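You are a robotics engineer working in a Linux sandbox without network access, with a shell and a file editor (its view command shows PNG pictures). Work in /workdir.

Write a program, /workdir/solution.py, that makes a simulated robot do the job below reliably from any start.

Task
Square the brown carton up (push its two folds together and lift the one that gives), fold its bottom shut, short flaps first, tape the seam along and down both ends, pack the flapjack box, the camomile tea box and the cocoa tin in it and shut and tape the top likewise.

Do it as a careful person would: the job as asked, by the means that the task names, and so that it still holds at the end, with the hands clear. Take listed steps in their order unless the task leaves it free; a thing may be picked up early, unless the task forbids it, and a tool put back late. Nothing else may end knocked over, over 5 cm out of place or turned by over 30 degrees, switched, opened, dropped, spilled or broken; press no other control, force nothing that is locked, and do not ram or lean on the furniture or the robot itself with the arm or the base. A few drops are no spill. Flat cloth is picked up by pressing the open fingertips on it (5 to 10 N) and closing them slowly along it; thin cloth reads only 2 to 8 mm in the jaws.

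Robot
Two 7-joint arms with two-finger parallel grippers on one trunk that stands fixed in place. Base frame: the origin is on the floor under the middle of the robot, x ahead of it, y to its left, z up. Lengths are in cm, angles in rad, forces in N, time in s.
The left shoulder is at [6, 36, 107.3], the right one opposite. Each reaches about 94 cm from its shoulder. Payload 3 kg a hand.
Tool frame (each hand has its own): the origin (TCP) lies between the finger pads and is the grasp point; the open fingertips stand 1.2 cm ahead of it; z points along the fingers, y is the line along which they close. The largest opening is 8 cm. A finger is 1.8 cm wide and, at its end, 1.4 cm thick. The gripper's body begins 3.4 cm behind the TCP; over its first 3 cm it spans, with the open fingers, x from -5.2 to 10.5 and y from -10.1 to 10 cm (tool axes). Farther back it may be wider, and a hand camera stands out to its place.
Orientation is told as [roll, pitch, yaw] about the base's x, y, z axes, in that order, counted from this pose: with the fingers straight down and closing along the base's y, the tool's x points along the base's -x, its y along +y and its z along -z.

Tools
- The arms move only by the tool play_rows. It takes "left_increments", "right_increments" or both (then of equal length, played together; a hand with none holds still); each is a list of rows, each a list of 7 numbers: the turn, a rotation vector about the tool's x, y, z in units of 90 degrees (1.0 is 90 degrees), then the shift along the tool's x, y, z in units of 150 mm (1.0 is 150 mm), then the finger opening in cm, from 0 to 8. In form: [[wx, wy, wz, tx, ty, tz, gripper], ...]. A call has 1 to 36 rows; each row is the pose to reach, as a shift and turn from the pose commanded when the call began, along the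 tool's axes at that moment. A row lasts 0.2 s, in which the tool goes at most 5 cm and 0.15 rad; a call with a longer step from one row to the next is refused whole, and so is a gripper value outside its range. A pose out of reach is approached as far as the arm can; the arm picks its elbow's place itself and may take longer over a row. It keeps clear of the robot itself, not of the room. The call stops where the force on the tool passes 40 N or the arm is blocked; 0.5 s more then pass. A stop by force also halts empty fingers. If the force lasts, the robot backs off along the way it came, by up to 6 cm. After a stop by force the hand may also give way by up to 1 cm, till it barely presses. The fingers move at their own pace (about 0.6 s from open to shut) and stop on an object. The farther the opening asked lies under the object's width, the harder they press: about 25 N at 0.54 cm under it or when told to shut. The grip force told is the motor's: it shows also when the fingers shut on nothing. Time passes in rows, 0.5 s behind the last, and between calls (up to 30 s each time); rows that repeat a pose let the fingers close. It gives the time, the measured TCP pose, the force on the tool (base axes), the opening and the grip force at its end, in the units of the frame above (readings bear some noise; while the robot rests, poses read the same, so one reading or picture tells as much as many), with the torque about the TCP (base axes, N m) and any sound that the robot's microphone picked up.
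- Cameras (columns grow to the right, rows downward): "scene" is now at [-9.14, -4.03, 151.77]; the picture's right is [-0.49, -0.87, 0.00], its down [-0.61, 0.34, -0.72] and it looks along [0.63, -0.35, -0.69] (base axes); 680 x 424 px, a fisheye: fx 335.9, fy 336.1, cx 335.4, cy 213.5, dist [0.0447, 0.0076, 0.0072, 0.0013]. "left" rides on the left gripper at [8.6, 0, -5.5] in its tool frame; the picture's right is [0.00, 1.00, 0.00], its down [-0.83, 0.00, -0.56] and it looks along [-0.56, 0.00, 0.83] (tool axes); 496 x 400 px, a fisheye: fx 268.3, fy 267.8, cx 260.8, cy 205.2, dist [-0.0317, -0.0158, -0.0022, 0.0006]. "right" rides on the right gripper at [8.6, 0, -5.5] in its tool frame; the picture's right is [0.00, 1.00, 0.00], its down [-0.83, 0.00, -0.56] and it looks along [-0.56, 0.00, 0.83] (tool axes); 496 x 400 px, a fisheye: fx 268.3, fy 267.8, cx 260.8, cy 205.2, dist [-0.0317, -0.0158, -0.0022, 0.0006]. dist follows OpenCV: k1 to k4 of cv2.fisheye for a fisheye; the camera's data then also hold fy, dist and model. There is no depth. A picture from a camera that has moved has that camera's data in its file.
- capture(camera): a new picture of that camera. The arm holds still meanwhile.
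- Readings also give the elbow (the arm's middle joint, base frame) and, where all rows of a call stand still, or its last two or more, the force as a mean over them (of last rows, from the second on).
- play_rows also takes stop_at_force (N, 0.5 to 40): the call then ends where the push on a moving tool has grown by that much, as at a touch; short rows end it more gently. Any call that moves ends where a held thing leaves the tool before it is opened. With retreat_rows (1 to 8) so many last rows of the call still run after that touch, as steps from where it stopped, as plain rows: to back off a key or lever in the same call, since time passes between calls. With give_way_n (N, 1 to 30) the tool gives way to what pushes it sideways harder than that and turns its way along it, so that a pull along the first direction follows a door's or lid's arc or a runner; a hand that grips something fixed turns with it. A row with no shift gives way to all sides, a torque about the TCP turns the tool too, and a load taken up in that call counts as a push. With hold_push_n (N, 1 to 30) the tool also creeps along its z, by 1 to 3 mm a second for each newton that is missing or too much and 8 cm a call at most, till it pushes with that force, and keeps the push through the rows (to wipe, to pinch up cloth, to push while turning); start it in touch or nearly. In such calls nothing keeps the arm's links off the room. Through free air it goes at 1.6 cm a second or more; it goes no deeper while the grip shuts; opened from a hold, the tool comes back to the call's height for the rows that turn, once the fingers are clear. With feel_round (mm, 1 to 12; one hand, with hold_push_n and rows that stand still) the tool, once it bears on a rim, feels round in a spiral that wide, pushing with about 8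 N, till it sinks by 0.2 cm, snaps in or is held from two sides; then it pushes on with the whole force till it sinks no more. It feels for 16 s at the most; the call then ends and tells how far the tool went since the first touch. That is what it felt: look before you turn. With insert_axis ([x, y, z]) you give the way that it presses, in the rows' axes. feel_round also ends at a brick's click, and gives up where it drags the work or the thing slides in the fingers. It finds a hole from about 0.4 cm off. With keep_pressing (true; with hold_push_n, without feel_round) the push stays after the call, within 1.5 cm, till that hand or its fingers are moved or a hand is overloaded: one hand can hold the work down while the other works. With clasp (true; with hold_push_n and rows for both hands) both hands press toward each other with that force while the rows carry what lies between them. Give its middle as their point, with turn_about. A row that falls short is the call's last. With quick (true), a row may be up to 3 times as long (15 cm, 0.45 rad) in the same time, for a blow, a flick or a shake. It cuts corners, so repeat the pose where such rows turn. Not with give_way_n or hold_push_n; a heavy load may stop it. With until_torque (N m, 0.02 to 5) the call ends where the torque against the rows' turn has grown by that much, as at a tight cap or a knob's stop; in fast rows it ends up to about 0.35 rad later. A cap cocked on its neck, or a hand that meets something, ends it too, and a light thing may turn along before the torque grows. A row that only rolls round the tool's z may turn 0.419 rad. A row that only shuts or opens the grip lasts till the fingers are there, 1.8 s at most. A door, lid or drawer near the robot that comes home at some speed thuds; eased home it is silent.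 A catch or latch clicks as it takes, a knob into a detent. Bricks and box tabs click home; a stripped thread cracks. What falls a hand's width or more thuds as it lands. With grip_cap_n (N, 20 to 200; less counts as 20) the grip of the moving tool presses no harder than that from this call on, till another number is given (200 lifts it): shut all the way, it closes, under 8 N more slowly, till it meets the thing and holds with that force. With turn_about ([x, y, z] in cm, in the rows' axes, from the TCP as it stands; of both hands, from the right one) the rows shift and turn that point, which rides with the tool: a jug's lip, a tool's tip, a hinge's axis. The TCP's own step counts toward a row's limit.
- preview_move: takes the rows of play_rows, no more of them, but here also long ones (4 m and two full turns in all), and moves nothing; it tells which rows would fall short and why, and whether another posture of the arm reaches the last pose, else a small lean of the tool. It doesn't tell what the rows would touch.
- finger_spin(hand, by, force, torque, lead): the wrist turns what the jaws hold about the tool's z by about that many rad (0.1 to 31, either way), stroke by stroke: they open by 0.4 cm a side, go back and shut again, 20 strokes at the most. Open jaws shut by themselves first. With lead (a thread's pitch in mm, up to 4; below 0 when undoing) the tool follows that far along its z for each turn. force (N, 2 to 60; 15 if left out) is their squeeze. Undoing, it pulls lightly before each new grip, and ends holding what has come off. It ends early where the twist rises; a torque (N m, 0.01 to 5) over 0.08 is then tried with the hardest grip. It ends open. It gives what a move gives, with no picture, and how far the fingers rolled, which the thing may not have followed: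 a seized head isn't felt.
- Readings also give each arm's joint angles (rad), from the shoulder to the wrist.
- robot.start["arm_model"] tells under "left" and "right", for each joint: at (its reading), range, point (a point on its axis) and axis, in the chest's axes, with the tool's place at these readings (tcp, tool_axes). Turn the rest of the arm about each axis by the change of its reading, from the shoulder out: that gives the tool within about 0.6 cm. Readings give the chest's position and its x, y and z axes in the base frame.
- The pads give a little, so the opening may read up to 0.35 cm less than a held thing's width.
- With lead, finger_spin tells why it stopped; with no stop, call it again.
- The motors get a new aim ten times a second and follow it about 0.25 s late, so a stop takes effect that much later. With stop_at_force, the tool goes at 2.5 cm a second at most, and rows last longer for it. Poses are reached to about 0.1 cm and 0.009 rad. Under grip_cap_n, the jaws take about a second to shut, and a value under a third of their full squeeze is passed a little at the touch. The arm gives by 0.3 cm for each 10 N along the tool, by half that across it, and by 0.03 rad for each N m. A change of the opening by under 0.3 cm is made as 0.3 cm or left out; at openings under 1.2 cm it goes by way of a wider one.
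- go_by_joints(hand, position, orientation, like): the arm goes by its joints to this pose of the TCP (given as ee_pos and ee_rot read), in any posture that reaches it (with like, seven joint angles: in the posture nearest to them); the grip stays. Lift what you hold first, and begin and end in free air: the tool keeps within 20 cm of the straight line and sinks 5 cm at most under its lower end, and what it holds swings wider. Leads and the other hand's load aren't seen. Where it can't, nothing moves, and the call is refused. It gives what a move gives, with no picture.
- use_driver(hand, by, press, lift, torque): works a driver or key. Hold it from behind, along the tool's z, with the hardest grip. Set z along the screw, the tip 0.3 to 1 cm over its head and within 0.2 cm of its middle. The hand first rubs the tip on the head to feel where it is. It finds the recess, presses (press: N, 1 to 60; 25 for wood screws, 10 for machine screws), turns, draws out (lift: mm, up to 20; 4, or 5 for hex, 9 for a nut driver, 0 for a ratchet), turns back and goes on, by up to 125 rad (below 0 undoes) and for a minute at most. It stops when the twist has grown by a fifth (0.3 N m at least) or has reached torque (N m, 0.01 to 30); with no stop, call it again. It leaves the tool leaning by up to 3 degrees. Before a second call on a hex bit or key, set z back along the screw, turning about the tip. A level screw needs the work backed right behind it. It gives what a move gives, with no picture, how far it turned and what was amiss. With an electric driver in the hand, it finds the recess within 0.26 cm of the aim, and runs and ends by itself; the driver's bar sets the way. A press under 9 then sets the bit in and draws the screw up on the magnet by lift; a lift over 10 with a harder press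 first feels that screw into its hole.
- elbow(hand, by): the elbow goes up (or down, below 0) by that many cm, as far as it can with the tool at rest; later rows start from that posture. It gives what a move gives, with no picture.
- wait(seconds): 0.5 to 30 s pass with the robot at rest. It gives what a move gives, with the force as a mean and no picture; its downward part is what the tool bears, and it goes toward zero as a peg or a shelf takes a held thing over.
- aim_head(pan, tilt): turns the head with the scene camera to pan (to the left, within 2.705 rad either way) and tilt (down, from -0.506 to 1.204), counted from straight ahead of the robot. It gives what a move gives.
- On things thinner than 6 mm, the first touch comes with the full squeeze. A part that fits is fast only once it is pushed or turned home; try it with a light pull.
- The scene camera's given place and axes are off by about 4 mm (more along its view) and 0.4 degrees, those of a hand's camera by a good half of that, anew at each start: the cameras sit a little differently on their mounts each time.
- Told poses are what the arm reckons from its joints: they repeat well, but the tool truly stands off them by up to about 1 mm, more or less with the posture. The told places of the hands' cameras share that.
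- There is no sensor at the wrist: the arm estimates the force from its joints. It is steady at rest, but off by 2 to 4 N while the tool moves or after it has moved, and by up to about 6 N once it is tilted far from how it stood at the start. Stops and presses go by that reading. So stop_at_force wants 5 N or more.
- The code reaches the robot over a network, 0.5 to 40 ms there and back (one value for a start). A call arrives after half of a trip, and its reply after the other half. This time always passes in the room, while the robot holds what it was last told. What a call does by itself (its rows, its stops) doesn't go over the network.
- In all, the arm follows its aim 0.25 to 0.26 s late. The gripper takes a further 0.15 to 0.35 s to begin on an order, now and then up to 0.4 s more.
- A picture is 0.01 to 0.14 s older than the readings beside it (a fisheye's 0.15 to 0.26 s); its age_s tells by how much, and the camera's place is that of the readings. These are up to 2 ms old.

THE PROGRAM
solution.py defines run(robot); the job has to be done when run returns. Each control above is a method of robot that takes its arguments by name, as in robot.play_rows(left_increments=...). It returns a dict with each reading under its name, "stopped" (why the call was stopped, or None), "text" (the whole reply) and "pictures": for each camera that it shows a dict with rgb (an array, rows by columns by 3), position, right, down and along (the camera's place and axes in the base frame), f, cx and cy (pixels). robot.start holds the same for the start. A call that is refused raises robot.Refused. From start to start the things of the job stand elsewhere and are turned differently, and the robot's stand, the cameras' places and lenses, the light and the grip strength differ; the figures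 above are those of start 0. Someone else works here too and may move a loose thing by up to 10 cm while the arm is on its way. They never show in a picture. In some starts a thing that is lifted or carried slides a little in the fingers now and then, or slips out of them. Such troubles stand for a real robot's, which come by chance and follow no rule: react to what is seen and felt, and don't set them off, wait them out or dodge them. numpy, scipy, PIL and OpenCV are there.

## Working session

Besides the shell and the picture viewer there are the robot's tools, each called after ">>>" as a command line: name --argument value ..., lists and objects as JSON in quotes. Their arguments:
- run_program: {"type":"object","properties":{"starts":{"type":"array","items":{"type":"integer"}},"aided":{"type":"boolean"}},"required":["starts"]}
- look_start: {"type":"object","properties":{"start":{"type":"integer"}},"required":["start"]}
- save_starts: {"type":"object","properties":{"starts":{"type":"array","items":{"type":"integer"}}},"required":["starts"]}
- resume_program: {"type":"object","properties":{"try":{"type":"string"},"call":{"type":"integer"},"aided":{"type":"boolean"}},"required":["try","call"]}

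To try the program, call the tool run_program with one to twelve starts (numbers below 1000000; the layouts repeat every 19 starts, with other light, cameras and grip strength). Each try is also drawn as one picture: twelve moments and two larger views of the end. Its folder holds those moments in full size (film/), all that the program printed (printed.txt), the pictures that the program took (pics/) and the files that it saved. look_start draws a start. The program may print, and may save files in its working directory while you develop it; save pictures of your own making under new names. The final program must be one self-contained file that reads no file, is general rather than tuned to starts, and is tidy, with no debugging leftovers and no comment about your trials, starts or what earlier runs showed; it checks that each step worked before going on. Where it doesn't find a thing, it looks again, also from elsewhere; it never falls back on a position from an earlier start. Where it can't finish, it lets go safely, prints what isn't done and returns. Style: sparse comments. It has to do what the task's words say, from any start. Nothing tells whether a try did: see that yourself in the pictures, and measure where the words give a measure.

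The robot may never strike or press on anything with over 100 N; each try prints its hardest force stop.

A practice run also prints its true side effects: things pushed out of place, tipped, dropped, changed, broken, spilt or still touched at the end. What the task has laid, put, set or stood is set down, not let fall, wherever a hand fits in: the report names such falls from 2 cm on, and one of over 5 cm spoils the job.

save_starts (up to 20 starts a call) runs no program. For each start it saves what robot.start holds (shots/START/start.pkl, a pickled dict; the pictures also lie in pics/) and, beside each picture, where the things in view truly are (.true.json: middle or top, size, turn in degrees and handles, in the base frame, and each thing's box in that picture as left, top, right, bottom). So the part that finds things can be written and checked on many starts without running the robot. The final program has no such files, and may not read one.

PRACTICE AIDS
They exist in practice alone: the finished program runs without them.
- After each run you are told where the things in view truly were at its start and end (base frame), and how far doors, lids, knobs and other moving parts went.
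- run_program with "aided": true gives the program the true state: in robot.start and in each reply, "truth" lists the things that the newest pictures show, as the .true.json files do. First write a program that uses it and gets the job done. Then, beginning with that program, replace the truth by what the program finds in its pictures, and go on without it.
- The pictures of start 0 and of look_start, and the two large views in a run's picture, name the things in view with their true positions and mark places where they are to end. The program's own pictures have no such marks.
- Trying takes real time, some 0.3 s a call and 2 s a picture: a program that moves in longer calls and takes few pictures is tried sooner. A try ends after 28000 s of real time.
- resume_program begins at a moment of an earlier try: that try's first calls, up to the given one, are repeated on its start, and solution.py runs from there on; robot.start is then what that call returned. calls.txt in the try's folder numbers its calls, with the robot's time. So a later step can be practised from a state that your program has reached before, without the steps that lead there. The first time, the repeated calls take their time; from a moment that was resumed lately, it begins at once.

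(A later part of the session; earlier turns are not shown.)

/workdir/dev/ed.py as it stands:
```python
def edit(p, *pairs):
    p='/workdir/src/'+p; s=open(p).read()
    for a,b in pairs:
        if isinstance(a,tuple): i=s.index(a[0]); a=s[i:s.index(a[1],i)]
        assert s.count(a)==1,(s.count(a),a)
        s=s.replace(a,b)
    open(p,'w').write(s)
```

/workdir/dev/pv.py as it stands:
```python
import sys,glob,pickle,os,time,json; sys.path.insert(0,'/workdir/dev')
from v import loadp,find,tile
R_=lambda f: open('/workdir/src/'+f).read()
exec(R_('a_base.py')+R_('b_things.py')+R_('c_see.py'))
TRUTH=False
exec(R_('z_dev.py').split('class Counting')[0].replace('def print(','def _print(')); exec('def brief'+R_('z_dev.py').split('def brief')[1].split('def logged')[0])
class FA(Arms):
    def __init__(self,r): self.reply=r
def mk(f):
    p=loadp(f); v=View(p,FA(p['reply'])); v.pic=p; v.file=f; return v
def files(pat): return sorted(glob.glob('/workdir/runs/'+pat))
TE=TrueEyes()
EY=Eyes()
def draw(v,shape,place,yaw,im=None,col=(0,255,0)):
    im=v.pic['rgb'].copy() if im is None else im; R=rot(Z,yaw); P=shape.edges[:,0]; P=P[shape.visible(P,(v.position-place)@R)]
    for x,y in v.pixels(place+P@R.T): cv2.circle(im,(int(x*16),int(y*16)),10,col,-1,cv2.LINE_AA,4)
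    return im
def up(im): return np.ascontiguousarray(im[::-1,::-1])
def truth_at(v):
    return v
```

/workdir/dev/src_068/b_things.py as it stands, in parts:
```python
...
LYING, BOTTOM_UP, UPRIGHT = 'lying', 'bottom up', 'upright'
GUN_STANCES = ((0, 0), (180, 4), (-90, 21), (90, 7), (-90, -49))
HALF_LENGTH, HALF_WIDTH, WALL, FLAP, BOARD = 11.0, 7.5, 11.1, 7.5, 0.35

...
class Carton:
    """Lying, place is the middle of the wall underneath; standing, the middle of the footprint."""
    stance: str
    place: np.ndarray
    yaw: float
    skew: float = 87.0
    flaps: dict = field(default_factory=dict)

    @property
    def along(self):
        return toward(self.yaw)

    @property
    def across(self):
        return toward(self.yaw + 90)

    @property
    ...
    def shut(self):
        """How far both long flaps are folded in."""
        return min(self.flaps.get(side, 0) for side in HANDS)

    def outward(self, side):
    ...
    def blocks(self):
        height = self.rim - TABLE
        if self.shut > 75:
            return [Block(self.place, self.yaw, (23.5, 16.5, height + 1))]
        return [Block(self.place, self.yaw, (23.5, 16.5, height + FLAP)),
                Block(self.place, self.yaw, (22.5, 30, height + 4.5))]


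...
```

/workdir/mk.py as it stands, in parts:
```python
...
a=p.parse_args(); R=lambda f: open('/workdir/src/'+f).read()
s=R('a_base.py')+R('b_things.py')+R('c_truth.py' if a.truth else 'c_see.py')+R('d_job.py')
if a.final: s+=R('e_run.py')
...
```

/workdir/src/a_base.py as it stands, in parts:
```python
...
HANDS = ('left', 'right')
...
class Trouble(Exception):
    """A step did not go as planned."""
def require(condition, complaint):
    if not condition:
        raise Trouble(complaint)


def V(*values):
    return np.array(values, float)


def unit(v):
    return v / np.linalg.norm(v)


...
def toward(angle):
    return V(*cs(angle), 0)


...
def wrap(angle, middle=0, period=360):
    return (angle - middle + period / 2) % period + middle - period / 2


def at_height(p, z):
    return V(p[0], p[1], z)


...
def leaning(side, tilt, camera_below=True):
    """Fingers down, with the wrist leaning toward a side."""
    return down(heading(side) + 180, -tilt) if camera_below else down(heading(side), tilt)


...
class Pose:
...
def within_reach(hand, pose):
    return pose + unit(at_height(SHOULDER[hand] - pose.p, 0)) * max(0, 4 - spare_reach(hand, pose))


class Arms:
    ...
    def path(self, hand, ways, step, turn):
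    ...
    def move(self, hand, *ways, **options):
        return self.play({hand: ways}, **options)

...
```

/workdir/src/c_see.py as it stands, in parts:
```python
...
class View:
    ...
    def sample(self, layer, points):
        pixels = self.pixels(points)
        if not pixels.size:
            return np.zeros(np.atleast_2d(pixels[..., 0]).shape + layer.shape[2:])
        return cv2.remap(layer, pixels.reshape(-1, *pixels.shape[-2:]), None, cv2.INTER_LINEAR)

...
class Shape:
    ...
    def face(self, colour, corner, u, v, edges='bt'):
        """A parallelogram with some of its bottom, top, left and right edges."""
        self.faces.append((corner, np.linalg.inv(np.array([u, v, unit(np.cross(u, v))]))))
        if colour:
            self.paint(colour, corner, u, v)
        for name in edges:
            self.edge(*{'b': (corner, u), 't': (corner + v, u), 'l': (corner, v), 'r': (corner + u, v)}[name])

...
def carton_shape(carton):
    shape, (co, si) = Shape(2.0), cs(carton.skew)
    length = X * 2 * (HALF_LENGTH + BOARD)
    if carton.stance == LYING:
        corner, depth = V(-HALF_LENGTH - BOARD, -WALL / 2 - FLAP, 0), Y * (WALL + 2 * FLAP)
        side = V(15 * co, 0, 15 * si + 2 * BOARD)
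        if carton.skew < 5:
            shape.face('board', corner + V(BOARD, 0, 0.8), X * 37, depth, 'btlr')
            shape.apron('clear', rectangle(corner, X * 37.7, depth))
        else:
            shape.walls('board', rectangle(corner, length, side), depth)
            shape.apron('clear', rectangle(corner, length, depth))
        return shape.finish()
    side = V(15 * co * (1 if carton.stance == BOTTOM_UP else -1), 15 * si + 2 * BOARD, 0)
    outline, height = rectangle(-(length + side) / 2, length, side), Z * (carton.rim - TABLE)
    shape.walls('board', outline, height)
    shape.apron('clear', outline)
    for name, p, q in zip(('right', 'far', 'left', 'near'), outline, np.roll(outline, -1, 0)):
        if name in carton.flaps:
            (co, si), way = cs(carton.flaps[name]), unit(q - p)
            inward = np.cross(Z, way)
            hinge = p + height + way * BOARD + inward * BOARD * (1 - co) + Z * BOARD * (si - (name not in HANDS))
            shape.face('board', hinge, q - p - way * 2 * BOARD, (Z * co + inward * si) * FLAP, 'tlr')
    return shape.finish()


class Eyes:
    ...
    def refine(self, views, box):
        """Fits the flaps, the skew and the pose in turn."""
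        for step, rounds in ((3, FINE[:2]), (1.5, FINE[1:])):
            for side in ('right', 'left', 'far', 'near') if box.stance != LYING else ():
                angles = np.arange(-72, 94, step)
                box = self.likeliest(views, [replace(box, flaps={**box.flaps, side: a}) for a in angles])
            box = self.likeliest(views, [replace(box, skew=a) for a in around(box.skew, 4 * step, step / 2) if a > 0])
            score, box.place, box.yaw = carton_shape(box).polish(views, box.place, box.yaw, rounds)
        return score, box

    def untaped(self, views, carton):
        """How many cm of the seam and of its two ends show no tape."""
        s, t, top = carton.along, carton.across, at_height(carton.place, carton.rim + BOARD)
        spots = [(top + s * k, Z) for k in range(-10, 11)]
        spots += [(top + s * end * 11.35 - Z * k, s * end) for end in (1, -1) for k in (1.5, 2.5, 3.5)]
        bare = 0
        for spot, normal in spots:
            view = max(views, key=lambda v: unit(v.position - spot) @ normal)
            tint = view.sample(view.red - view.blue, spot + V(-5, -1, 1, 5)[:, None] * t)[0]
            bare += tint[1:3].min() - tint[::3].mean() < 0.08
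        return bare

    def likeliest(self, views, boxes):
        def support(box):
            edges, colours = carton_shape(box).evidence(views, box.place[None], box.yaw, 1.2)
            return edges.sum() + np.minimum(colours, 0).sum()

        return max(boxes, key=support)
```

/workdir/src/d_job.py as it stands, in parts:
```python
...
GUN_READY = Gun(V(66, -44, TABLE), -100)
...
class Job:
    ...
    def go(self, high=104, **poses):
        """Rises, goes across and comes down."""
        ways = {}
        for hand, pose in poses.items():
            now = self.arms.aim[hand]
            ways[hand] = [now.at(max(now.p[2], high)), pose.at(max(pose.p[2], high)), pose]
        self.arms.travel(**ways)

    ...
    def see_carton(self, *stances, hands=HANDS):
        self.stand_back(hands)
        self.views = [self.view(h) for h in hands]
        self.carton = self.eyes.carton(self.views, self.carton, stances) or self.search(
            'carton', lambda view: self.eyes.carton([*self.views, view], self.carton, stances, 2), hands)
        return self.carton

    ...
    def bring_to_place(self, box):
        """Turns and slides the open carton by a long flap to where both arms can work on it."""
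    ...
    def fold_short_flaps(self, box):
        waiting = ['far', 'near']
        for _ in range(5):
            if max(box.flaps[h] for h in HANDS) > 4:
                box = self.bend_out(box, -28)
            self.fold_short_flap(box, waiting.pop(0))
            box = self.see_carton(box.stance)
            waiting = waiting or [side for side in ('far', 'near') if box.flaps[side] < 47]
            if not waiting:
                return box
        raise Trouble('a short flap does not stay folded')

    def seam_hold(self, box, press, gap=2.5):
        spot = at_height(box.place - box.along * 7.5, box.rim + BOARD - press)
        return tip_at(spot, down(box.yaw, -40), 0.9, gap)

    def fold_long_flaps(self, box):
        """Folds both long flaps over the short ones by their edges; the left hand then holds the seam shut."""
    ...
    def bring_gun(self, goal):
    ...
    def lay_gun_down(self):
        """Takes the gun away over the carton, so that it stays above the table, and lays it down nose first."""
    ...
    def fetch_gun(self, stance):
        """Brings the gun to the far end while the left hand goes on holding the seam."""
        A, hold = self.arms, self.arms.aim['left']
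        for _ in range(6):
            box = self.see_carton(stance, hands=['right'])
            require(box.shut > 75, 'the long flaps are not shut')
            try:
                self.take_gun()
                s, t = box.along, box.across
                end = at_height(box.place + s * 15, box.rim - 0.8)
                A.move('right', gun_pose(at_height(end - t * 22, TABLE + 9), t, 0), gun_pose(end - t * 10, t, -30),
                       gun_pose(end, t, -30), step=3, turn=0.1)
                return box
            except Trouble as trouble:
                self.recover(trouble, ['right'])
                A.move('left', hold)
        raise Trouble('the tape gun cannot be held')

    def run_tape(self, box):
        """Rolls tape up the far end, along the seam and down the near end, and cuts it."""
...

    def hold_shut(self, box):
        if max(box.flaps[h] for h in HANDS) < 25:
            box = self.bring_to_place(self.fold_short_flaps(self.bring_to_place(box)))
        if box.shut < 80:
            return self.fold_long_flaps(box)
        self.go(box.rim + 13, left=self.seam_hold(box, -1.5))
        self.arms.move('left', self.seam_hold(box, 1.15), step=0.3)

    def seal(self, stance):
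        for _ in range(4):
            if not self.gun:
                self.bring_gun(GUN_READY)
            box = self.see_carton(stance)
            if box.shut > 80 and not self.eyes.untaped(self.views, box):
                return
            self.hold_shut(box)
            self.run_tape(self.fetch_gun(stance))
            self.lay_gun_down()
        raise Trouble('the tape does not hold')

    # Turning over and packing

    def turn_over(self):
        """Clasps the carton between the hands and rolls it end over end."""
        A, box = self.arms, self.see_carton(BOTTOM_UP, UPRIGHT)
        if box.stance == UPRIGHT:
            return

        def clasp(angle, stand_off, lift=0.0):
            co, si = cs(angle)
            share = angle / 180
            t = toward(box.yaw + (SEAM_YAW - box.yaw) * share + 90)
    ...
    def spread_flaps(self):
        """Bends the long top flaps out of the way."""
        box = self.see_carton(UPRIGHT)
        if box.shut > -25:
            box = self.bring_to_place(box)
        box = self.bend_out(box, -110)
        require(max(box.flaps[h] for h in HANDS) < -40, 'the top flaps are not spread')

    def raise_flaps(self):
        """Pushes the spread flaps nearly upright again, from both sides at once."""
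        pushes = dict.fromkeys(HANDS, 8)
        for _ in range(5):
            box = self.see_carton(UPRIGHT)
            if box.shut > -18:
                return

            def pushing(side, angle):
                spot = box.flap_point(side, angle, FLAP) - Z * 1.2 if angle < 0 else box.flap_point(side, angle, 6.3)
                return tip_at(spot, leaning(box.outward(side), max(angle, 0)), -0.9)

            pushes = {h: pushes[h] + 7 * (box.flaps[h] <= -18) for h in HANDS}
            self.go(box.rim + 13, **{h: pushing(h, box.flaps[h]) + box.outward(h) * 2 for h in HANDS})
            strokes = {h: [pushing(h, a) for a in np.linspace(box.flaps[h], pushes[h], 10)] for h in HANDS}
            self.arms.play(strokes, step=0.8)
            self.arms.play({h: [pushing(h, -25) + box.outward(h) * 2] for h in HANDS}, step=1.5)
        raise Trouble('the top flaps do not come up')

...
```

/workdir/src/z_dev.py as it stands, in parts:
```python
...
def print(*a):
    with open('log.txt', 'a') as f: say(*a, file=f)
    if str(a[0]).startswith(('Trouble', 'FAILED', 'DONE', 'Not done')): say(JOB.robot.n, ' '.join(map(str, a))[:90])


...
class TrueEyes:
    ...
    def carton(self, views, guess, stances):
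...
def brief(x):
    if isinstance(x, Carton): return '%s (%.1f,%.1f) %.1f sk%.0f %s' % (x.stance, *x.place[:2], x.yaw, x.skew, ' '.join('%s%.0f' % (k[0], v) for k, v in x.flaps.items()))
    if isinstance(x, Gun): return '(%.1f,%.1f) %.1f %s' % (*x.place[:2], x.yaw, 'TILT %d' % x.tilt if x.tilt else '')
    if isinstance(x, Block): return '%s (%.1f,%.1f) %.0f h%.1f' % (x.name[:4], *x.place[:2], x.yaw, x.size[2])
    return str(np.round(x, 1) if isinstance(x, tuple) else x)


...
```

```bash
cd /workdir && for s in 19 23 24 25 26 27 29 30 31 35 36 37; do echo "$s: $(grep untaped runs/069_start$s/log.txt | awk '{printf "%s:%s ",$1,$4}')"; done; python dev/v.py 4 0.8 069_start23:202 203 069_start26:449 450 069_start35:244 245 069_start24:$(grep -m1 untaped runs/069_start24/log.txt | awk '{print $1-1" "$1}')
```

```text
19: 278:0 532:0 
23: 
24: 
25: 259:0 447:0 
26: 203:0 450:2 464:2 
27: 228:0 414:0 
29: 216:0 437:1 451:0 
30: 
31: 214:0 402:0 
35: 245:3 258:3 272:3 
36: 214:0 412:0 
37: 223:0 410:0 Traceback (most recent call last):
  File "/workdir/dev/v.py", line 24, in <module>
    if a[0]=='f': im=np.array(Image.open(glob.glob(f'/workdir/runs/{run}*/film/{int(a[1:]):02d}_*')[0]).convert('RGB')); im=cv2.resize(im,(496,im.shape[0]*496//im.shape[1]),interpolation=cv2.INTER_AREA)
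       ~^^^
IndexError: string index out of range
```

View /tmp/a.png

```text
The path /tmp/a.png does not exist. Please provide a valid path.
```

```bash
cd /workdir && for s in 24 30; do echo "## $s"; awk '/== 3/{f=1} f' runs/069_start$s/log.txt | grep  "carton\|Trouble:" | cut -c1-140 | head -14; done; python dev/v.py 4 0.8 069_start23:202 203 069_start26:449 450 069_start35:244 245 069_start29:436 437
```

```text
## 24
  127 carton 1.09 bottom up (66.6,-9.7) -88.9 sk86 r0 l4 f60 n6  | true bottom up (66.3,-9.8) -90.0 sk87 r0 l-1 n0 f61 5s
  138 carton 1.15 bottom up (62.1,-2.9) -29.1 sk90 r0 l3 f63 n8  | true bottom up (62.0,-3.1) -28.0 sk86 r0 l-2 n0 f61 4s
  146 carton 1.13 bottom up (62.2,-2.5) -31.6 sk92 r-2 l3 f93 n8  | true bottom up (62.1,-3.0) -30.0 sk87 r0 l-1 n0 f95 5s
  156 carton 1.14 bottom up (62.6,-2.4) -30.6 sk91 r-2 l4 f54 n90  | true bottom up (62.3,-2.6) -29.0 sk87 r-1 l-1 n90 f56 4s
  176 carton 1.14 bottom up (63.7,-2.4) -34.6 sk88 r93 l93 f93 n81  | true bottom up (63.9,-2.8) -34.0 sk87 r90 l90 n90 f90 3s
  235 carton 1.03 bottom up (64.8,-3.5) -33.1 sk87 r75 l92 f88 n84  | true bottom up (64.3,-3.3) -32.0 sk87 r90 l90 n90 f90 4s
  251 carton 1.07 bottom up (64.2,-2.8) -33.4 sk88 r76 l90 f93 n72  | true bottom up (64.4,-3.5) -32.0 sk87 r90 l90 n90 f90 
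  299 carton 1.04 bottom up (64.9,-3.6) -32.3 sk92 r75 l78 f93 n84  | true bottom up (64.7,-3.8) -31.0 sk87 r90 l90 n90 f90 4s
  315 carton 1.08 bottom up (64.8,-3.2) -31.8 sk90 r78 l92 f93 n70  | true bottom up (64.7,-3.9) -31.0 sk87 r90 l90 n90 f90 3s
  363 carton 1.03 bottom up (65.4,-4.0) -30.2 sk90 r76 l78 f86 n86  | true bottom up (65.3,-4.4) -29.0 sk87 r90 l90 n90 f90 3s
  378 carton 1.00 bottom up (65.0,-3.8) -29.9 sk87 r78 l80 f93 n72  | true bottom up (65.2,-4.5) -29.0 sk87 r90 l90 n90 f90 4s
Trouble: the tape does not hold
  430 carton 1.04 bottom up (65.8,-4.6) -27.9 sk91 r76 l78 f93 n86  | true bottom up (65.7,-4.7) -28.0 sk87 r90 l90 n90 f90 3s
  445 carton 1.02 bottom up (65.4,-3.9) -28.5 sk86 r80 l81 f88 n72  | true bottom up (65.6,-4.8) -28.0 sk87 r90 l90 n90 f90 3s
## 30
  95 carton 1.18 bottom up (66.3,-9.9) -89.1 sk86 r-2 l3 f60 n8  | true bottom up (66.1,-10.1) -90.0 sk86 r0 l-1 n0 f58 4s
  106 carton 1.20 bottom up (61.9,-3.1) -28.2 sk88 r0 l0 f58 n4  | true bottom up (62.1,-3.2) -28.0 sk86 r-0 l-3 n0 f58 5s
  114 carton 1.17 bottom up (62.0,-3.0) -29.8 sk90 r0 l2 f93 n3  | true bottom up (62.2,-3.1) -30.0 sk87 r-0 l-1 n0 f96 4s
  124 carton 1.19 bottom up (62.1,-2.4) -30.4 sk92 r-2 l0 f56 n93  | true bottom up (62.1,-2.4) -30.0 sk87 r-1 l-1 n94 f55 4s
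  144 carton 1.20 bottom up (63.2,-2.8) -35.0 sk88 r93 l93 f93 n78  | true bottom up (63.5,-3.0) -34.0 sk88 r90 l90 n90 f90 
  203 carton 1.07 bottom up (64.4,-4.0) -31.4 sk90 r78 l76 f90 n90  | true bottom up (64.5,-4.0) -31.0 sk87 r90 l90 n90 f90 4s
  218 carton 1.06 bottom up (63.9,-3.5) -31.4 sk86 r76 l78 f87 n93  | true bottom up (64.4,-4.1) -31.0 sk87 r90 l90 n90 f90 3s
  266 carton 1.09 bottom up (64.6,-4.3) -30.8 sk92 r78 l78 f93 n92  | true bottom up (64.7,-4.3) -30.0 sk87 r90 l90 n90 f90 4s
  281 carton 1.08 bottom up (64.3,-4.0) -30.8 sk87 r75 l78 f93 n86  | true bottom up (64.6,-4.4) -30.0 sk87 r90 l90 n90 f90 3s
Trouble: the long flaps are not shut
  289 carton 1.06 bottom up (64.6,-4.0) -30.2 sk90 r78 l78 f93 n90  | true bottom up (64.6,-4.0) -30.0 sk87 r90 l90 n90 f90 4s
  304 carton 1.06 bottom up (64.5,-3.9) -30.8 sk89 r75 l78 f93 n62  | true bottom up (64.6,-4.1) -30.0 sk87 r90 l90 n90 f90 
Trouble: the long flaps are not shut
  312 carton 1.08 bottom up (64.7,-4.0) -30.5 sk91 r78 l78 f93 n90  | true bottom up (64.7,-3.9) -30.0 sk87 r90 l90 n90 f90 4s
```

View /tmp/a.png

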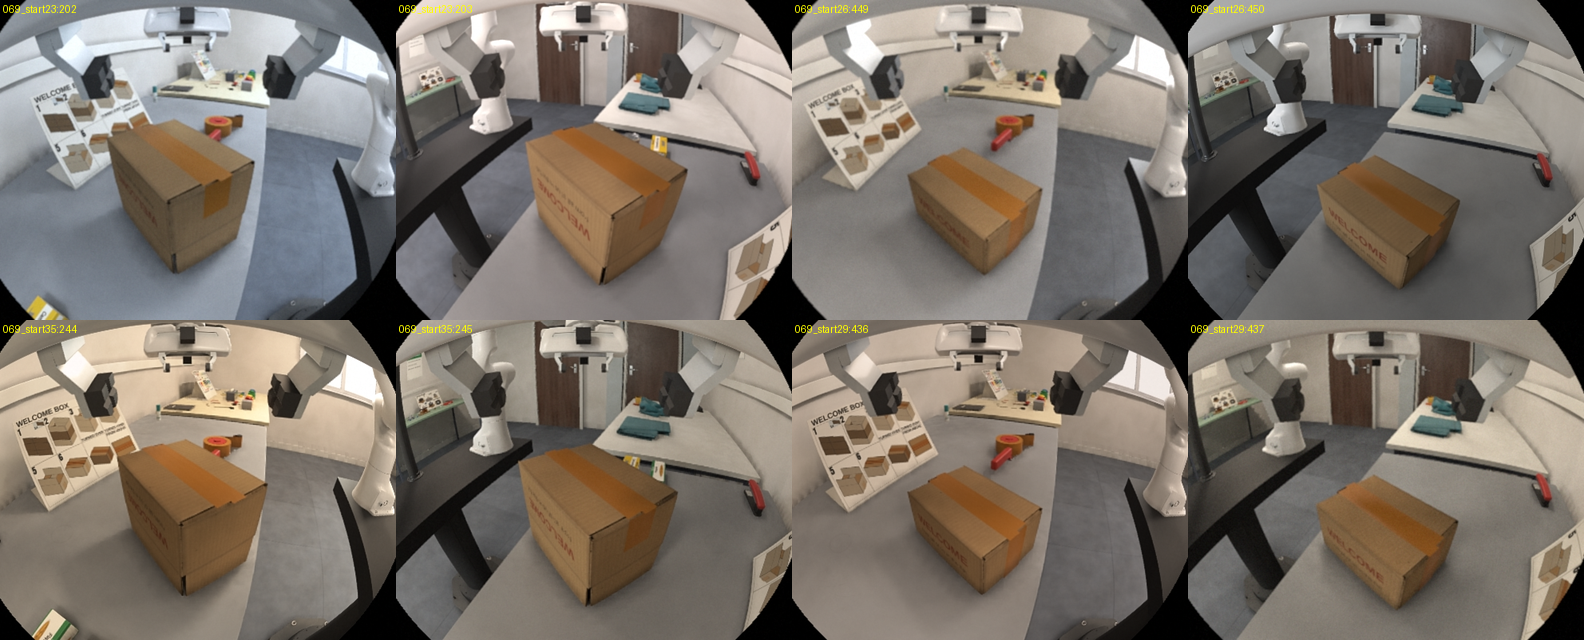

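```bash
cd /workdir && cat > dev/t_tape.py <<'E'
exec(open('/workdir/dev/pv.py').read())
import re
from multiprocessing import Pool
def cases(pat):
    out=[]
    for d in sorted(glob.glob('/workdir/runs/'+pat)):
        taped=False
        for l in open(d+'/log.txt'):
            if re.match(r'    -1[0-9.]+,-4.8,36',l): taped=True
            if l.startswith('=='): taped=False
            m=re.match(r'  (\d+) carton \S+ (bottom up|upright) \((\S+),(\S+)\) (\S+)',l)
            if m and taped and os.path.exists(d+'/%03d_left.pkl'%(int(m[1])-1)):
                out.append((d,int(m[1]),m[2],float(m[3]),float(m[4]),float(m[5]))); taped=False
    return out
def one(c):
    d,n,st,x,y,yaw=c
    vs=[mk(d+'/%03d_left.pkl'%(n-1)),mk(d+'/%03d_right.pkl'%n)]
    box=EY.carton(vs,Carton(st,V(x,y,74),yaw),[st]); tr=TE.carton(vs,None,None)
    return '%s:%d %s %s err %s %s'%(d[14:],n,st[:2],' '.join('%d'%a for a in box.flaps.values()),'%.1f,%.1f %.1f'%(*(box.place-tr.place)[:2],wrap(box.yaw-tr.yaw,0,180)) if tr else '',INFO(vs,box))
def INFO(views,carton):
    s, t, top = carton.along, carton.across, at_height(carton.place, carton.rim + BOARD)
    spots = [(top + s * k, Z) for k in range(-10, 11)]
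    spots += [(top + s * end * 11.35 - Z * k, s * end) for end in (1, -1) for k in (1.5, 2.5, 3.5,4.5,5.5)]
    o=[]
    for spot, normal in spots:
        view = max(views, key=lambda v: unit(v.position - spot) @ normal)
        tint = view.sample(view.red - view.blue, spot + V(-5, -1, 1, 5)[:, None] * t)[0]
        o.append(int(100*(tint[1:3].min() - tint[::3].mean())))
    return 'top %d..%d far %s near %s'%(min(o[:21]),max(o[:21]),o[21:26],o[26:])
if len(sys.argv)>2: exec(open(sys.argv[2]).read())
print('\n'.join(Pool(4).map(one,cases(sys.argv[1]))))
E
nproc; python dev/t_tape.py '069*' | cut -c1-170
```

```text
2
069_start19:214 bo 93 93 90 90 err -0.1,-0.1 -0.8 top 45..63 far [35, 27, 30, 25, 30] near [55, 57, 56, 60, 60]
069_start19:278 bo 93 93 90 90 err -0.1,-0.1 -1.0 top 48..61 far [39, 31, 31, 28, 33] near [52, 55, 54, 56, 61]
069_start19:532 up 93 93 90 90 err 0.0,-0.1 -0.9 top 35..72 far [33, 18, 21, 21, 22] near [45, 40, 41, 42, 38]
069_start23:203 bo 93 76 85 90 err -0.1,-0.2 -0.6 top 44..60 far [27, 23, 25, 23, 24] near [65, 62, 65, 67, 66]
069_start24:235 bo 75 91 85 84 err 0.2,0.1 -1.1 top 43..60 far [31, 28, 29, 24, 22] near [62, 60, 63, 63, 40]
069_start24:299 bo 75 78 93 84 err 0.1,0.2 -1.3 top 45..60 far [27, 27, 24, 24, 19] near [58, 59, 59, 60, 37]
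069_start24:363 bo 76 93 85 85 err 0.2,0.1 -0.0 top 46..61 far [18, 17, 15, 13, 8] near [56, 54, 55, 54, 40]
069_start24:430 bo 76 78 85 90 err 0.1,0.1 0.6 top 45..61 far [14, 12, 12, 10, 5] near [53, 53, 54, 53, 44]
069_start24:494 bo 76 78 93 85 err 0.3,-0.0 -0.5 top 46..64 far [8, 6, 6, 6, 3] near [50, 49, 52, 50, 47]
069_start24:557 bo 76 78 84 84 err 0.1,0.1 -0.1 top 44..62 far [6, 4, 3, 2, 3] near [51, 51, 51, 51, 34]
069_start25:259 bo 93 93 90 90 err -0.0,-0.0 -1.4 top 45..56 far [35, 30, 30, 29, 29] near [67, 67, 62, 65, 65]
069_start25:447 up 93 93 90 90 err 0.0,0.2 -0.7 top 23..63 far [16, 27, 14, 10, 8] near [47, 43, 42, 41, 41]
069_start26:203 bo 93 93 90 90 err 0.1,0.1 -1.8 top 45..59 far [19, 16, 17, 18, 16] near [60, 64, 59, 63, 68]
069_start26:402 up 72 93 90 88 err 0.1,0.1 -0.4 top 50..64 far [25, 6, 2, 0, 1] near [43, 34, 31, 32, 28]
069_start27:228 bo 93 93 90 90 err 0.2,-0.5 -1.0 top 48..60 far [29, 30, 29, 29, 29] near [54, 54, 54, 55, 57]
069_start27:414 up 93 91 93 90 err 0.1,-0.4 -0.3 top 30..70 far [40, 12, 11, 8, 7] near [16, 18, 18, 15, 18]
069_start29:216 bo 93 91 85 84 err 0.2,-0.1 -2.2 top 48..60 far [26, 23, 24, 22, 26] near [69, 69, 70, 71, 69]
069_start29:437 up 91 90 93 88 err 0.2,-0.1 -0.2 top 55..70 far [31, 12, 7, 8, 7] near [43, 36, 37, 35, 34]
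069_start30:203 bo 76 78 84 93 err -0.1,0.1 -0.2 top 46..58 far [30, 26, 22, 22, 17] near [56, 59, 63, 60, 53]
069_start30:266 bo 78 78 93 90 err -0.1,0.0 -0.5 top 46..59 far [25, 25, 21, 19, 12] near [55, 55, 58, 55, 54]
069_start30:375 bo 78 78 93 90 err -0.1,-0.0 -0.2 top 45..59 far [20, 15, 15, 14, 10] near [54, 53, 55, 56, 51]
069_start30:483 bo 78 78 84 90 err -0.0,-0.0 -0.6 top 45..62 far [12, 10, 8, 7, 5] near [56, 53, 54, 52, 44]
069_start30:547 bo 78 78 85 93 err -0.3,0.2 -0.5 top 45..60 far [8, 7, 5, 3, 5] near [53, 51, 51, 52, 19]
069_start30:611 bo 78 78 85 93 err -0.0,0.1 -0.2 top 44..61 far [1, 2, 1, 0, 0] near [53, 49, 52, 50, 37]
069_start31:214 bo 93 93 90 90 err -0.1,-0.3 -0.9 top 41..56 far [33, 30, 32, 30, 30] near [60, 56, 58, 59, 63]
069_start31:402 up 93 93 90 90 err -0.1,-0.2 -0.5 top 43..66 far [33, 30, 28, 27, 30] near [56, 56, 54, 51, 52]
069_start35:245 bo 93 93 90 90 err -0.0,-0.5 -1.3 top 48..60 far [46, 39, 41, 40, 42] near [0, 0, 0, -1, 0]
069_start36:214 bo 93 93 90 90 err -0.0,-0.5 -1.4 top 51..60 far [37, 32, 33, 33, 31] near [57, 58, 59, 61, 59]
069_start36:412 up 93 93 90 90 err -0.1,-0.5 -0.5 top 49..71 far [37, 27, 25, 25, 23] near [42, 43, 38, 37, 35]
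069_start37:223 bo 93 93 90 90 err 0.1,0.1 -1.4 top 40..59 far [25, 24, 22, 23, 22] near [65, 64, 62, 63, 68]
069_start37:410 up 93 93 90 90 err 0.1,0.0 -0.9 top 47..68 far [33, 13, 11, 10, 11] near [43, 38, 35, 34, 31]
```

```bash
cd /workdir && cat > /tmp/e.py <<'E'
exec(open('dev/ed.py').read())
edit('b_things.py',
("HALF_LENGTH, HALF_WIDTH, WALL, FLAP, BOARD = 11.0, 7.5, 11.1, 7.5, 0.35", "HALF_LENGTH, HALF_WIDTH, WALL, FLAP, BOARD, TAPE = 11.0, 7.5, 11.1, 7.5, 0.35, 4.8"),
("    flaps: dict = field(default_factory=dict)\n", "    flaps: dict = field(default_factory=dict)\n    taped: bool = False\n"),
("""        \"\"\"How far both long flaps are folded in.\"\"\"
        return min(self.flaps.get(side, 0) for side in HANDS)
""", """        \"\"\"Whether both long flaps lie farther down than they would stay by themselves.\"\"\"
        return min(self.long_flaps) > 64

    @property
    def long_flaps(self):
        return [self.flaps.get(side, 0) for side in HANDS]
"""),
("        if self.shut > 75:", "        if self.shut:"))
edit('c_see.py',
("""            shape.face('board', hinge, q - p - way * 2 * BOARD, (Z * co + inward * si) * FLAP, 'tlr')
""", """            shape.face('board', hinge, q - p - way * 2 * BOARD, (Z * co + inward * si) * FLAP, 'tlr')
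    if carton.taped:
        shape.face(None, height + V(-HALF_LENGTH, -TAPE / 2, BOARD + 0.1), X * 2 * HALF_LENGTH, Y * TAPE)
"""),
("""            for side in ('right', 'left', 'far', 'near') if box.stance != LYING else ():
                angles = np.arange(-72, 94, step)
                box = self.likeliest(views, [replace(box, flaps={**box.flaps, side: a}) for a in angles])
""", """            if box.stance != LYING:
                for side in ('right', 'left', 'far', 'near'):
                    box = self.likeliest(views, [replace(box, flaps={**box.flaps, side: a}, taped=False)
                                                 for a in np.arange(-72, 94, step)])
                box = self.likeliest(views, [box, replace(box, flaps=dict.fromkeys(box.flaps, 90), taped=True)])
"""),
(("        bare = 0\n", "    def likeliest"), """
        def covered(view, spot, normal):
            row = spot + V(-5, -1, 1, 5)[:, None] * t
            tint = view.sample(view.red - view.blue, row)[0]
            in_sight = unit(view.position - spot) @ normal > 0.12 and view.sample(view.seen, row).min() > 0.5
            return in_sight and tint[1:3].min() - tint[::3].mean() > 0.08

        return sum(not any(covered(view, *spot) for view in views) for spot in spots)

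"""))
edit('d_job.py',
("            require(box.shut > 75, 'the long flaps are not shut')", "            require(box.taped or box.flaps['right'] > 62, 'the long flaps are not shut')"),
("            if max(box.flaps[h] for h in HANDS) > 4:", "            if max(box.long_flaps) > 4:"),
(("    def hold_shut(self, box):", "    # Turning over"), """    def hold_shut(self, box):
        if max(box.long_flaps) < 25:
            box = self.bring_to_place(self.fold_short_flaps(self.bring_to_place(box)))
        if not box.shut:
            return self.fold_long_flaps(box)
        self.go(box.rim + 13, left=self.seam_hold(box, -4))
        self.arms.move('left', self.seam_hold(box, 1.15), step=0.3)

    def sealed(self, box):
        \"\"\"Checks the tape, looking more squarely at the ends where in doubt.\"\"\"
        for hand, swing in (('right', -20), ('left', 160)):
            if box.shut and self.eyes.untaped(self.views, box):
                side = toward(box.yaw + swing)
                self.go(**{hand: within_reach(hand, Pose(at_height(box.place + side * 18, box.rim + 12),
                                                         leaning(side, 0), 8.0))})
                self.views.append(self.view(hand))
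        return box.shut and not self.eyes.untaped(self.views, box)

    def seal(self, stance):
        for _ in range(4):
            if not self.gun:
                self.bring_gun(GUN_READY)
            box = self.see_carton(stance)
            if self.sealed(box):
                return
            self.hold_shut(box)
            self.run_tape(self.fetch_gun(stance))
            self.lay_gun_down()
        raise Trouble('the tape does not hold')

"""),
("        if box.shut > -25:", "        if min(box.long_flaps) > -25:"),
("require(max(box.flaps[h] for h in HANDS) < -40,", "require(max(box.long_flaps) < -40,"),
("            if box.shut > -18:", "            if min(box.long_flaps) > -18:"),
)
edit('z_dev.py', ("' '.join('%s%.0f' % (k[0], v) for k, v in x.flaps.items()))", "' '.join('%s%.0f' % (k[0], v) for k, v in x.flaps.items()) + ' TAPED' * x.taped)"))
E
python /tmp/e.py; grep -n "\.shut" src/*.py | cut -c1-120; echo "def INFO(v,b): return '%s %d'%(b.taped,EY.untaped(v,b))" > /tmp/i.py; python dev/t_tape.py '069*' /tmp/i.py | cut -c1-170
```

```text
src/b_things.py:75:        if self.shut:
src/d_job.py:694:        if not box.shut:
src/d_job.py:702:            if box.shut and self.eyes.untaped(self.views, box):
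src/d_job.py:707:        return box.shut and not self.eyes.untaped(self.views, box)
069_start19:214 bo 90 90 90 90 err -0.0,-0.1 -1.3 True 0
069_start19:278 bo 90 90 90 90 err -0.1,-0.0 -1.3 True 0
069_start19:532 up 90 90 90 90 err 0.1,-0.1 -0.9 True 0
069_start23:203 bo 90 90 90 90 err -0.1,-0.2 -0.8 True 0
069_start24:235 bo 90 90 90 90 err 0.2,-0.1 -0.8 True 0
069_start24:299 bo 90 90 90 90 err 0.2,-0.0 -0.2 True 0
069_start24:363 bo 90 90 90 90 err 0.1,0.0 -0.0 True 0
069_start24:430 bo 90 90 90 90 err 0.1,0.0 0.3 True 0
069_start24:494 bo 90 90 90 90 err 0.2,-0.0 -0.5 True 2
069_start24:557 bo 90 90 90 90 err 0.1,-0.0 -0.2 True 3
069_start25:259 bo 90 90 90 90 err -0.1,0.2 -1.7 True 0
069_start25:447 up 90 90 90 90 err 0.1,0.3 -1.3 True 0
069_start26:203 bo 90 90 90 90 err 0.2,-0.0 -2.1 True 0
069_start26:402 up 90 90 90 90 err 0.1,0.0 -0.4 True 2
069_start27:228 bo 90 90 90 90 err 0.1,-0.5 -1.0 True 0
069_start27:414 up 90 90 90 90 err 0.2,-0.4 -0.5 True 0
069_start29:216 bo 90 90 90 90 err 0.2,-0.2 -1.4 True 0
069_start29:437 up 90 90 90 90 err 0.3,-0.1 -0.5 True 1
069_start30:203 bo 90 90 90 90 err -0.1,0.0 -0.4 True 0
069_start30:266 bo 90 90 90 90 err -0.1,0.1 -0.5 True 0
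069_start30:375 bo 90 90 90 90 err -0.1,0.0 -0.4 True 0
069_start30:483 bo 90 90 90 90 err -0.0,-0.0 -0.6 True 0
069_start30:547 bo 90 90 90 90 err -0.1,0.1 -0.7 True 3
069_start30:611 bo 90 90 90 90 err -0.1,0.1 -1.2 True 3
069_start31:214 bo 90 90 90 90 err -0.1,-0.3 -0.9 True 0
069_start31:402 up 90 90 90 90 err -0.1,-0.2 -1.1 True 0
069_start35:245 bo 90 90 90 90 err -0.1,-0.4 -1.3 True 3
069_start36:214 bo 90 90 90 90 err -0.0,-0.5 -1.2 True 0
069_start36:412 up 93 93 90 90 err -0.1,-0.5 -0.5 False 0
069_start37:223 bo 90 90 90 90 err 0.1,0.1 -1.4 True 0
069_start37:410 up 90 90 90 90 err 0.1,0.0 -0.9 True 0
```

```bash
cd /workdir && for s in 24 25 27 29 37 31 19 30 35; do echo "## $s"; grep -B3 -A2 "^Trouble" runs/069_start$s/log.txt | grep -A3 -B3 "missed\|slipped\|stopped in" | cut -c1-260 | grep -v "^--" | head -14; done
```

```text
## 24
  9 item 1.02 camo (78.4,18.7) 42 h4.8  | true camo (78.5,18.8) -139 h4.8 
    grip left 0.0 0.1
  at 12 Trouble ['clear_table:975', 'park:939', 'take:907', 'gr:1774', 'grip:251', 'require:25'] [-0.7 -0.1  0.6] [-0.2  0.3 -0.8] 0.0 7.99 [78.4 18.7 77.3] [ 56.  -41.9 108.1]
Trouble: the left hand missed its hold
  19 item 0.99 camo (84.4,23.1) 41 h4.8  | true camo (84.1,22.8) -139 h4.8 
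  22 item 1.21 camo (84.4,23.2) 42 h4.8  | true camo (84.1,22.8) -139 h4.8 
    grip left 5.35 16.8
  STOP 36 stopped in row 9 (left hand): the held thing left the tool; the commanded pose is now the measured one
  at 36 Trouble ['clear_table:975', 'park:944', 'set_aside:961', 'play:180', 'check_holds:198'] [-0.2 -0.1 -0.3] [-1.3 -0.5  0.4] 4.03 7.99 [56.  28.  80.2] [ 56.  -41.9 108. ]
Trouble: a thing slipped out of the left hand
  43 item 0.76 coco (56.5,20.8) 0 h5.6  | true coco (56.2,20.9) 148 h5.6 
  46 item 1.06 coco (56.5,20.9) 0 h5.6  | true coco (56.2,20.9) 148 h5.6 
## 25
  143 carton 1.26 bottom up (62.1,-3.0) -28.4 sk88 r2 l0 f60 n90  | true bottom up (62.1,-3.0) -28.0 sk87 r-0 l-1 n84 f55 4s
  STOP 159 stopped in row 4 (left hand): the force on the tool passed its limit at 43 N (the readings are from after the 
  at 159 Trouble ['attempt:1615', '<lambda>:1624', 'seal:1449', 'hold_shut:1438', 'fold_long_flaps:1217', 'mv:1761', 'move:201', 'play:182'] [-0.6  0.6  3.8] [-2.5 -0.6 -1.3] 2.47 0.0 [55.2  0.7 94.4] [67.3 -8.  94.4]
Trouble: stopped in row 4 (left hand): the force on the tool passed its limit at 43 N (the readings are from after the stop); the commanded pose is now the measured one
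  167 carton 1.23 bottom up (63.1,-3.1) -33.1 sk88 r56 l51 f93 n92  | true bottom up (63.1,-3.1) -32.0 sk89 r51 l48 n88 f88 4s
  STOP 176 stopped in row 5 (left hand): the held thing left the tool; the commanded pose is now the measured one
  at 176 Trouble ['attempt:1615', '<lambda>:1624', 'seal:1449', 'hold_shut:1438', 'fold_long_flaps:1215', 'mv:1761', 'move:201', 'play:182'] [1.8 0.6 0.2] [-1.2 -0.2  0.1] 0.0 0.0 [57.   1.4 96.9] [68.  -8.4 94.5]
Trouble: stopped in row 5 (left hand): the held thing left the tool; the commanded pose is now the measured one
  185 carton 1.20 bottom up (62.8,-3.2) -32.8 sk88 r56 l51 f93 n92  | true bottom up (62.7,-3.2) -31.0 sk87 r52 l48 n89 f89 3s
  200 carton 1.16 bottom up (63.0,-3.2) -36.6 sk88 r93 l93 f93 n84  | true bottom up (63.1,-3.1) -36.0 sk88 r90 l90 n90 f90 
## 27
  19 item 0.86 coco (67.3,6.2) 0 h5.6  | true coco (67.7,6.4) -36 h5.6 
    grip left 0.0 0.1
  at 22 Trouble ['clear_table:975', 'park:939', 'take:907', 'gr:1774', 'grip:251', 'require:25'] [ 1.6 -1.2  0.3] [-0.6  1.2  1.4] 0.0 8.0 [67.3  6.2 78.1] [ 56. -42. 108.]
Trouble: the left hand missed its hold
  29 item 0.78 coco (70.9,12.2) 0 h5.6  | true coco (70.8,12.4) -37 h5.6 
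  32 item 0.89 coco (70.7,12.1) 0 h5.6  | true coco (70.8,12.4) -37 h5.6 
## 29
    grip left 4.6 18.7
  STOP 292 stopped in row 5 (left hand): the held thing left the tool; the commanded pose is now the measured one
  at 292 Trouble ['pack:1563', 'put_in:1532', 'play:180', 'check_holds:198'] [-0.8 -0.9 -0.3] [-0.6 -0.4  0.2] 3.38 7.96 [71.7 22.  87.1] [ 56. -42. 108.]
Trouble: a thing slipped out of the left hand
  299 packed -1.00 None  
  302 item 0.73 flap (70.1,27.4) 84 h4.2  | true flap (69.7,27.0) -96 h4.2 
## 37
  32 item 0.84 coco (69.8,4.5) 0 h5.6  | true coco (69.7,4.4) -72 h5.6 
    grip left 0.0 29.5
  at 35 Trouble ['clear_table:975', 'park:939', 'take:907', 'gr:1774', 'grip:251', 'require:25'] [-2.3  0.2 -1.8] [-1.3  0.  -0.5] 0.0 8.0 [69.8  4.5 78.1] [ 56. -42. 108.]
Trouble: the left hand missed its hold
  42 item 0.87 coco (65.1,7.6) 0 h5.6  | true coco (64.8,8.1) -83 h5.6 
  45 item 0.75 coco (64.9,8.1) 0 h5.6  | true coco (64.8,8.1) -83 h5.6 
## 31
## 19
    grip right 2.18 30.9
  STOP 426 stopped in row 9 (right hand): the held thing left the tool; the commanded pose is now the measured one
  at 426 Trouble ['fetch_gun:1381', 'mv:1761', 'move:201', 'play:180', 'check_holds:198'] [ 0.  -2.2  5.3] [ 4.6  3.  -1.8] 2.48 0.0 [55.   0.5 87.2] [ 67.1 -30.3 101. ]
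Trouble: a thing slipped out of the right hand
  436 carton 1.06 upright (62.2,-2.2) -32.2 sk86 r93 l93 f92 n88  | true upright (62.1,-2.2) -32.0 sk88 r90 l90 n90 f90 
  439 gun 0.67 None  | true (71.1,-25.1) -146.0 TILT 90 
## 30
  414 carton 1.11 bottom up (64.5,-4.5) -29.8 sk89 r76 l78 f90 n86  | true bottom up (64.6,-4.9) -29.0 sk87 r90 l90 n90 f90 
    grip right 2.18 41.8
  STOP 423 stopped in row 5 (right hand): the held thing left the tool; the commanded pose is now the measured one
  at 423 Trouble ['fetch_gun:1378', 'take_gun:1348', 'mv:1761', 'move:201', 'play:180', 'check_holds:198'] [3.2 2.3 0.5] [ 0.3 -0.1  1.4] 2.5 0.0 [57.9 -1.1 94.4] [ 66.1 -44.   84.2]
Trouble: a thing slipped out of the right hand
  432 carton 1.10 bottom up (64.6,-4.4) -29.8 sk90 r76 l78 f93 n82  | true bottom up (64.8,-4.8) -29.0 sk87 r90 l90 n90 f90 3s
  435 gun 1.20 (66.3,-43.4) -98.5   | true None 
## 35
    -14.5,-4.8,36 d0.00,0.14 F0,-4 T0.44 w2.22 L16 
  STOP 206 stopped in row 12 (right hand): the held thing left the tool; the commanded pose is now the measured one
  at 206 Trouble ['attempt:1615', '<lambda>:1624', 'seal:1451', 'lay_gun_down:1365', 'mv:1761', 'move:201', 'play:180', 'check_holds:198'] [ 0.  -0.2  0.8] [-2.  -2.  -0.5] 3.99 0.0 [ 66.4   5.6 102.2] [ 65.8 -44.1  92.1]
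Trouble: a thing slipped out of the right hand
  215 gun 1.12 (68.3,-23.3) -115.5   | true None 
  218 gun 1.13 (68.4,-23.2) -115.5   | true None 
```

```bash
cd /workdir && grep "^    -\?[0-9]" runs/069_start35/log.txt | head -24; echo; grep "^    -\?[0-9]" runs/069_start36/log.txt | sed -n 9,22p; for s in 19 25 27 29 31 36 37 26; do echo "$s: $(awk '/== 6/{f=1} f' runs/069_start$s/log.txt | grep "set down" | tr -d '\n')"; done; for s in 19 23 24 25 26 27 29 30 31 35 36 37; do echo "$s: $(awk '/== 6/{f=0} /== 1/{f=1} f' runs/069_start$s/log.txt | grep "set down" | awk '{printf "%s ",$3}')  g$(grep -m1 'grip right 2' runs/069_start$s/log.txt | awk '{print $4}')"; done
```

```text
    14.0,-5.0,-70 d0.15,-0.26 F0,-3 T-0.12 w2.19 L21 
    11.6,-5.0,-70 d0.29,0.08 F7,-3 T-0.30 w2.19 L24 
    11.6,-3.5,-74 d0.28,-0.01 F8,-3 T-0.36 w2.19 L25 r
    11.6,-2.0,-78 d0.25,-0.03 F6,-6 T-0.46 w2.19 L25 
    11.6,-0.1,-82 d0.28,0.04 F9,-3 T-0.11 w2.19 L25 r
    10.8,1.1,0 d0.02,0.15 F1,-2 T0.29 w2.19 L23 
    10.2,2.0,2 d-0.09,0.11 F-0,-3 T0.01 w2.19 L23 
    3.0,0.3,2 d-0.05,0.33 F1,4 T0.11 w2.19 L23 rr
    -4.0,0.3,2 d-0.00,0.35 F1,8 T0.22 w2.19 L16 r
    -10.5,0.3,2 d-0.02,0.35 F1,6 T0.24 w2.19 L15 rr
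    -12.3,0.4,2 d-0.06,-0.11 F1,-4 T0.12 w2.19 L16 
    -13.9,-0.3,82 d-0.03,-0.19 F1,-4 T-0.09 w2.22 L16 
    -12.5,-4.8,82 d0.04,0.12 F-1,-3 T0.22 w2.22 L15 
    -12.5,-4.8,60 d-0.05,0.12 F-1,-5 T0.26 w2.22 L16 
    -12.5,-4.8,45 d0.06,0.20 F-1,-4 T0.25 w2.22 L16 
    -12.5,-4.8,38 d-0.04,0.12 F-1,-5 T0.27 w2.22 L16 S
    -14.5,-4.8,36 d0.00,0.14 F0,-4 T0.44 w2.22 L16 

    -4.0,0.3,2 d-0.08,0.34 F-1,7 T-0.02 w2.20 L14 r
    -10.5,0.3,2 d-0.02,0.32 F-1,8 T-0.07 w2.20 L14 rr
    -12.3,0.5,2 d-0.07,-0.19 F-3,-4 T-0.01 w2.20 L15 
    -13.9,-0.3,82 d-0.05,-0.26 F-1,-4 T-0.02 w2.20 L15 
    -11.6,-4.8,82 d-0.28,0.01 F-6,-4 T0.16 w2.20 L15 r
    -11.6,-4.8,60 d-0.14,-0.03 F-3,-3 T0.36 w2.20 L15 
    -11.6,-4.8,45 d-0.26,-0.03 F-5,-3 T0.42 w2.20 L15 
    -11.6,-4.8,38 d-0.23,-0.05 F-6,-2 T0.55 w2.20 L15 S
    -13.6,-4.8,36 d0.13,0.08 F-1,-3 T-0.05 w2.20 L14 
    14.0,-4.5,-65 d0.02,-0.23 F-3,-4 T-0.60 w2.20 L17 
    11.6,-4.5,-65 d0.36,-0.04 F5,-1 T-0.69 w2.20 L22 
    11.6,-3.6,-68 d0.35,-0.17 F6,-3 T-0.94 w2.20 L22 r
    11.6,-2.4,-72 d0.34,-0.10 F6,-3 T-0.75 w2.20 L22 
    11.6,-1.0,-77 d0.36,0.08 F7,-3 T-0.53 w2.20 L22 r
19:     set down -0.17 off [-0.6 -0.5  0.8]    set down -0.06 off [ 0.6  0.5 -3.1]
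25:     set down -0.10 off [1.2 1.7 0.9]    set down -0.20 off [ 1.3  0.4 -1.2]
27:     set down -0.17 off [ 1.6 -2.6  0.9]    set down -0.14 off [ 1.2 -2.5 -1.3]
29:     set down 0.19 off [ 0.8 -0.9 -0.5]    set down -0.12 off [-0.5 -1.6 -1.6]
31:     set down 2.51 off [ 0.3 -0.1 -0.7]    set down -0.17 off [ 0.7  0.3 -1.1]
36:     set down 0.71 off [1.  0.5 2.2]    set down -0.19 off [0.3 0.4 2.1]
37:     set down 0.06 off [-3.2 -0.2  0.7]    set down -0.09 off [-2.1  0.4 -1.2]
26:     set down -0.12 off [-4.7  0.9  1.7]    set down -0.16 off [-5.6  1.9  1.2]
19: -0.13 -0.13 -0.08 -2.36   g31.5
23: -0.06 -0.16 -0.07 -2.24   g42.0
24: -0.20 -0.12 -0.04 -2.48   g43.1
25: -0.19 -0.11 -0.14 -2.32   g38.1
26: -0.06 -0.19 -0.10 -2.50   g43.1
27: -0.14 -0.18 -0.07 -2.14   g29.8
29: -0.08 -0.17 -0.08 -2.50   g44.8
30: -0.10 2.58 -0.10 -2.38   g41.3
31: -0.11 -0.06 -0.07 -2.00   g35.8
35: 0.02 -0.11 -0.11 -1.79   g26.0
36: -0.02 -0.06 1.06 -2.00   g34.9
37: -0.12 -0.11 -0.03 -2.55   g37.9
```

```bash
cd /workdir && awk '/== 3/{f=1} f' runs/069_start25/log.txt | head -12 | cut -c1-150; python dev/v.py 4 0.8 069_start25:142 143 160 166
```

```text
== 3 shut and tape the bottom 99
  103 carton 1.25 bottom up (66.3,-9.9) -90.2 sk84 r-2 l-2 f54 n2  | true bottom up (66.2,-9.8) -90.0 sk84 r0 l-3 n0 f46 5s
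    grip right 0.31 38.3
  114 carton 1.27 bottom up (61.7,-3.1) -28.9 sk83 r0 l-2 f51 n0  | true bottom up (61.9,-3.2) -28.0 sk82 r0 l-4 n0 f46 4s
  122 carton 1.25 bottom up (62.1,-2.4) -33.6 sk88 r2 l0 f93 n4  | true bottom up (62.3,-2.6) -33.0 sk87 r0 l-1 n0 f95 5s
  132 carton 1.26 bottom up (62.6,-1.7) -31.6 sk88 r0 l0 f58 n93  | true bottom up (62.5,-1.8) -31.0 sk87 r-1 l-1 n90 f55 4s
    grip right 0.31 38.1
  143 carton 1.26 bottom up (62.1,-3.0) -28.4 sk88 r2 l0 f60 n90  | true bottom up (62.1,-3.0) -28.0 sk87 r-0 l-1 n84 f55 4s
  STOP 159 stopped in row 4 (left hand): the force on the tool passed its limit at 43 N (the readings are from after the 
  at 159 Trouble ['attempt:1615', '<lambda>:1624', 'seal:1449', 'hold_shut:1438', 'fold_long_flaps:1217', 'mv:1761', 'move:201', 'play:182'] [-0.6  0.
Trouble: stopped in row 4 (left hand): the force on the tool passed its limit at 43 N (the readings are from after the stop); the commanded pose is no
  167 carton 1.23 bottom up (63.1,-3.1) -33.1 sk88 r56 l51 f93 n92  | true bottom up (63.1,-3.1) -32.0 sk89 r51 l48 n88 f88 4s
```

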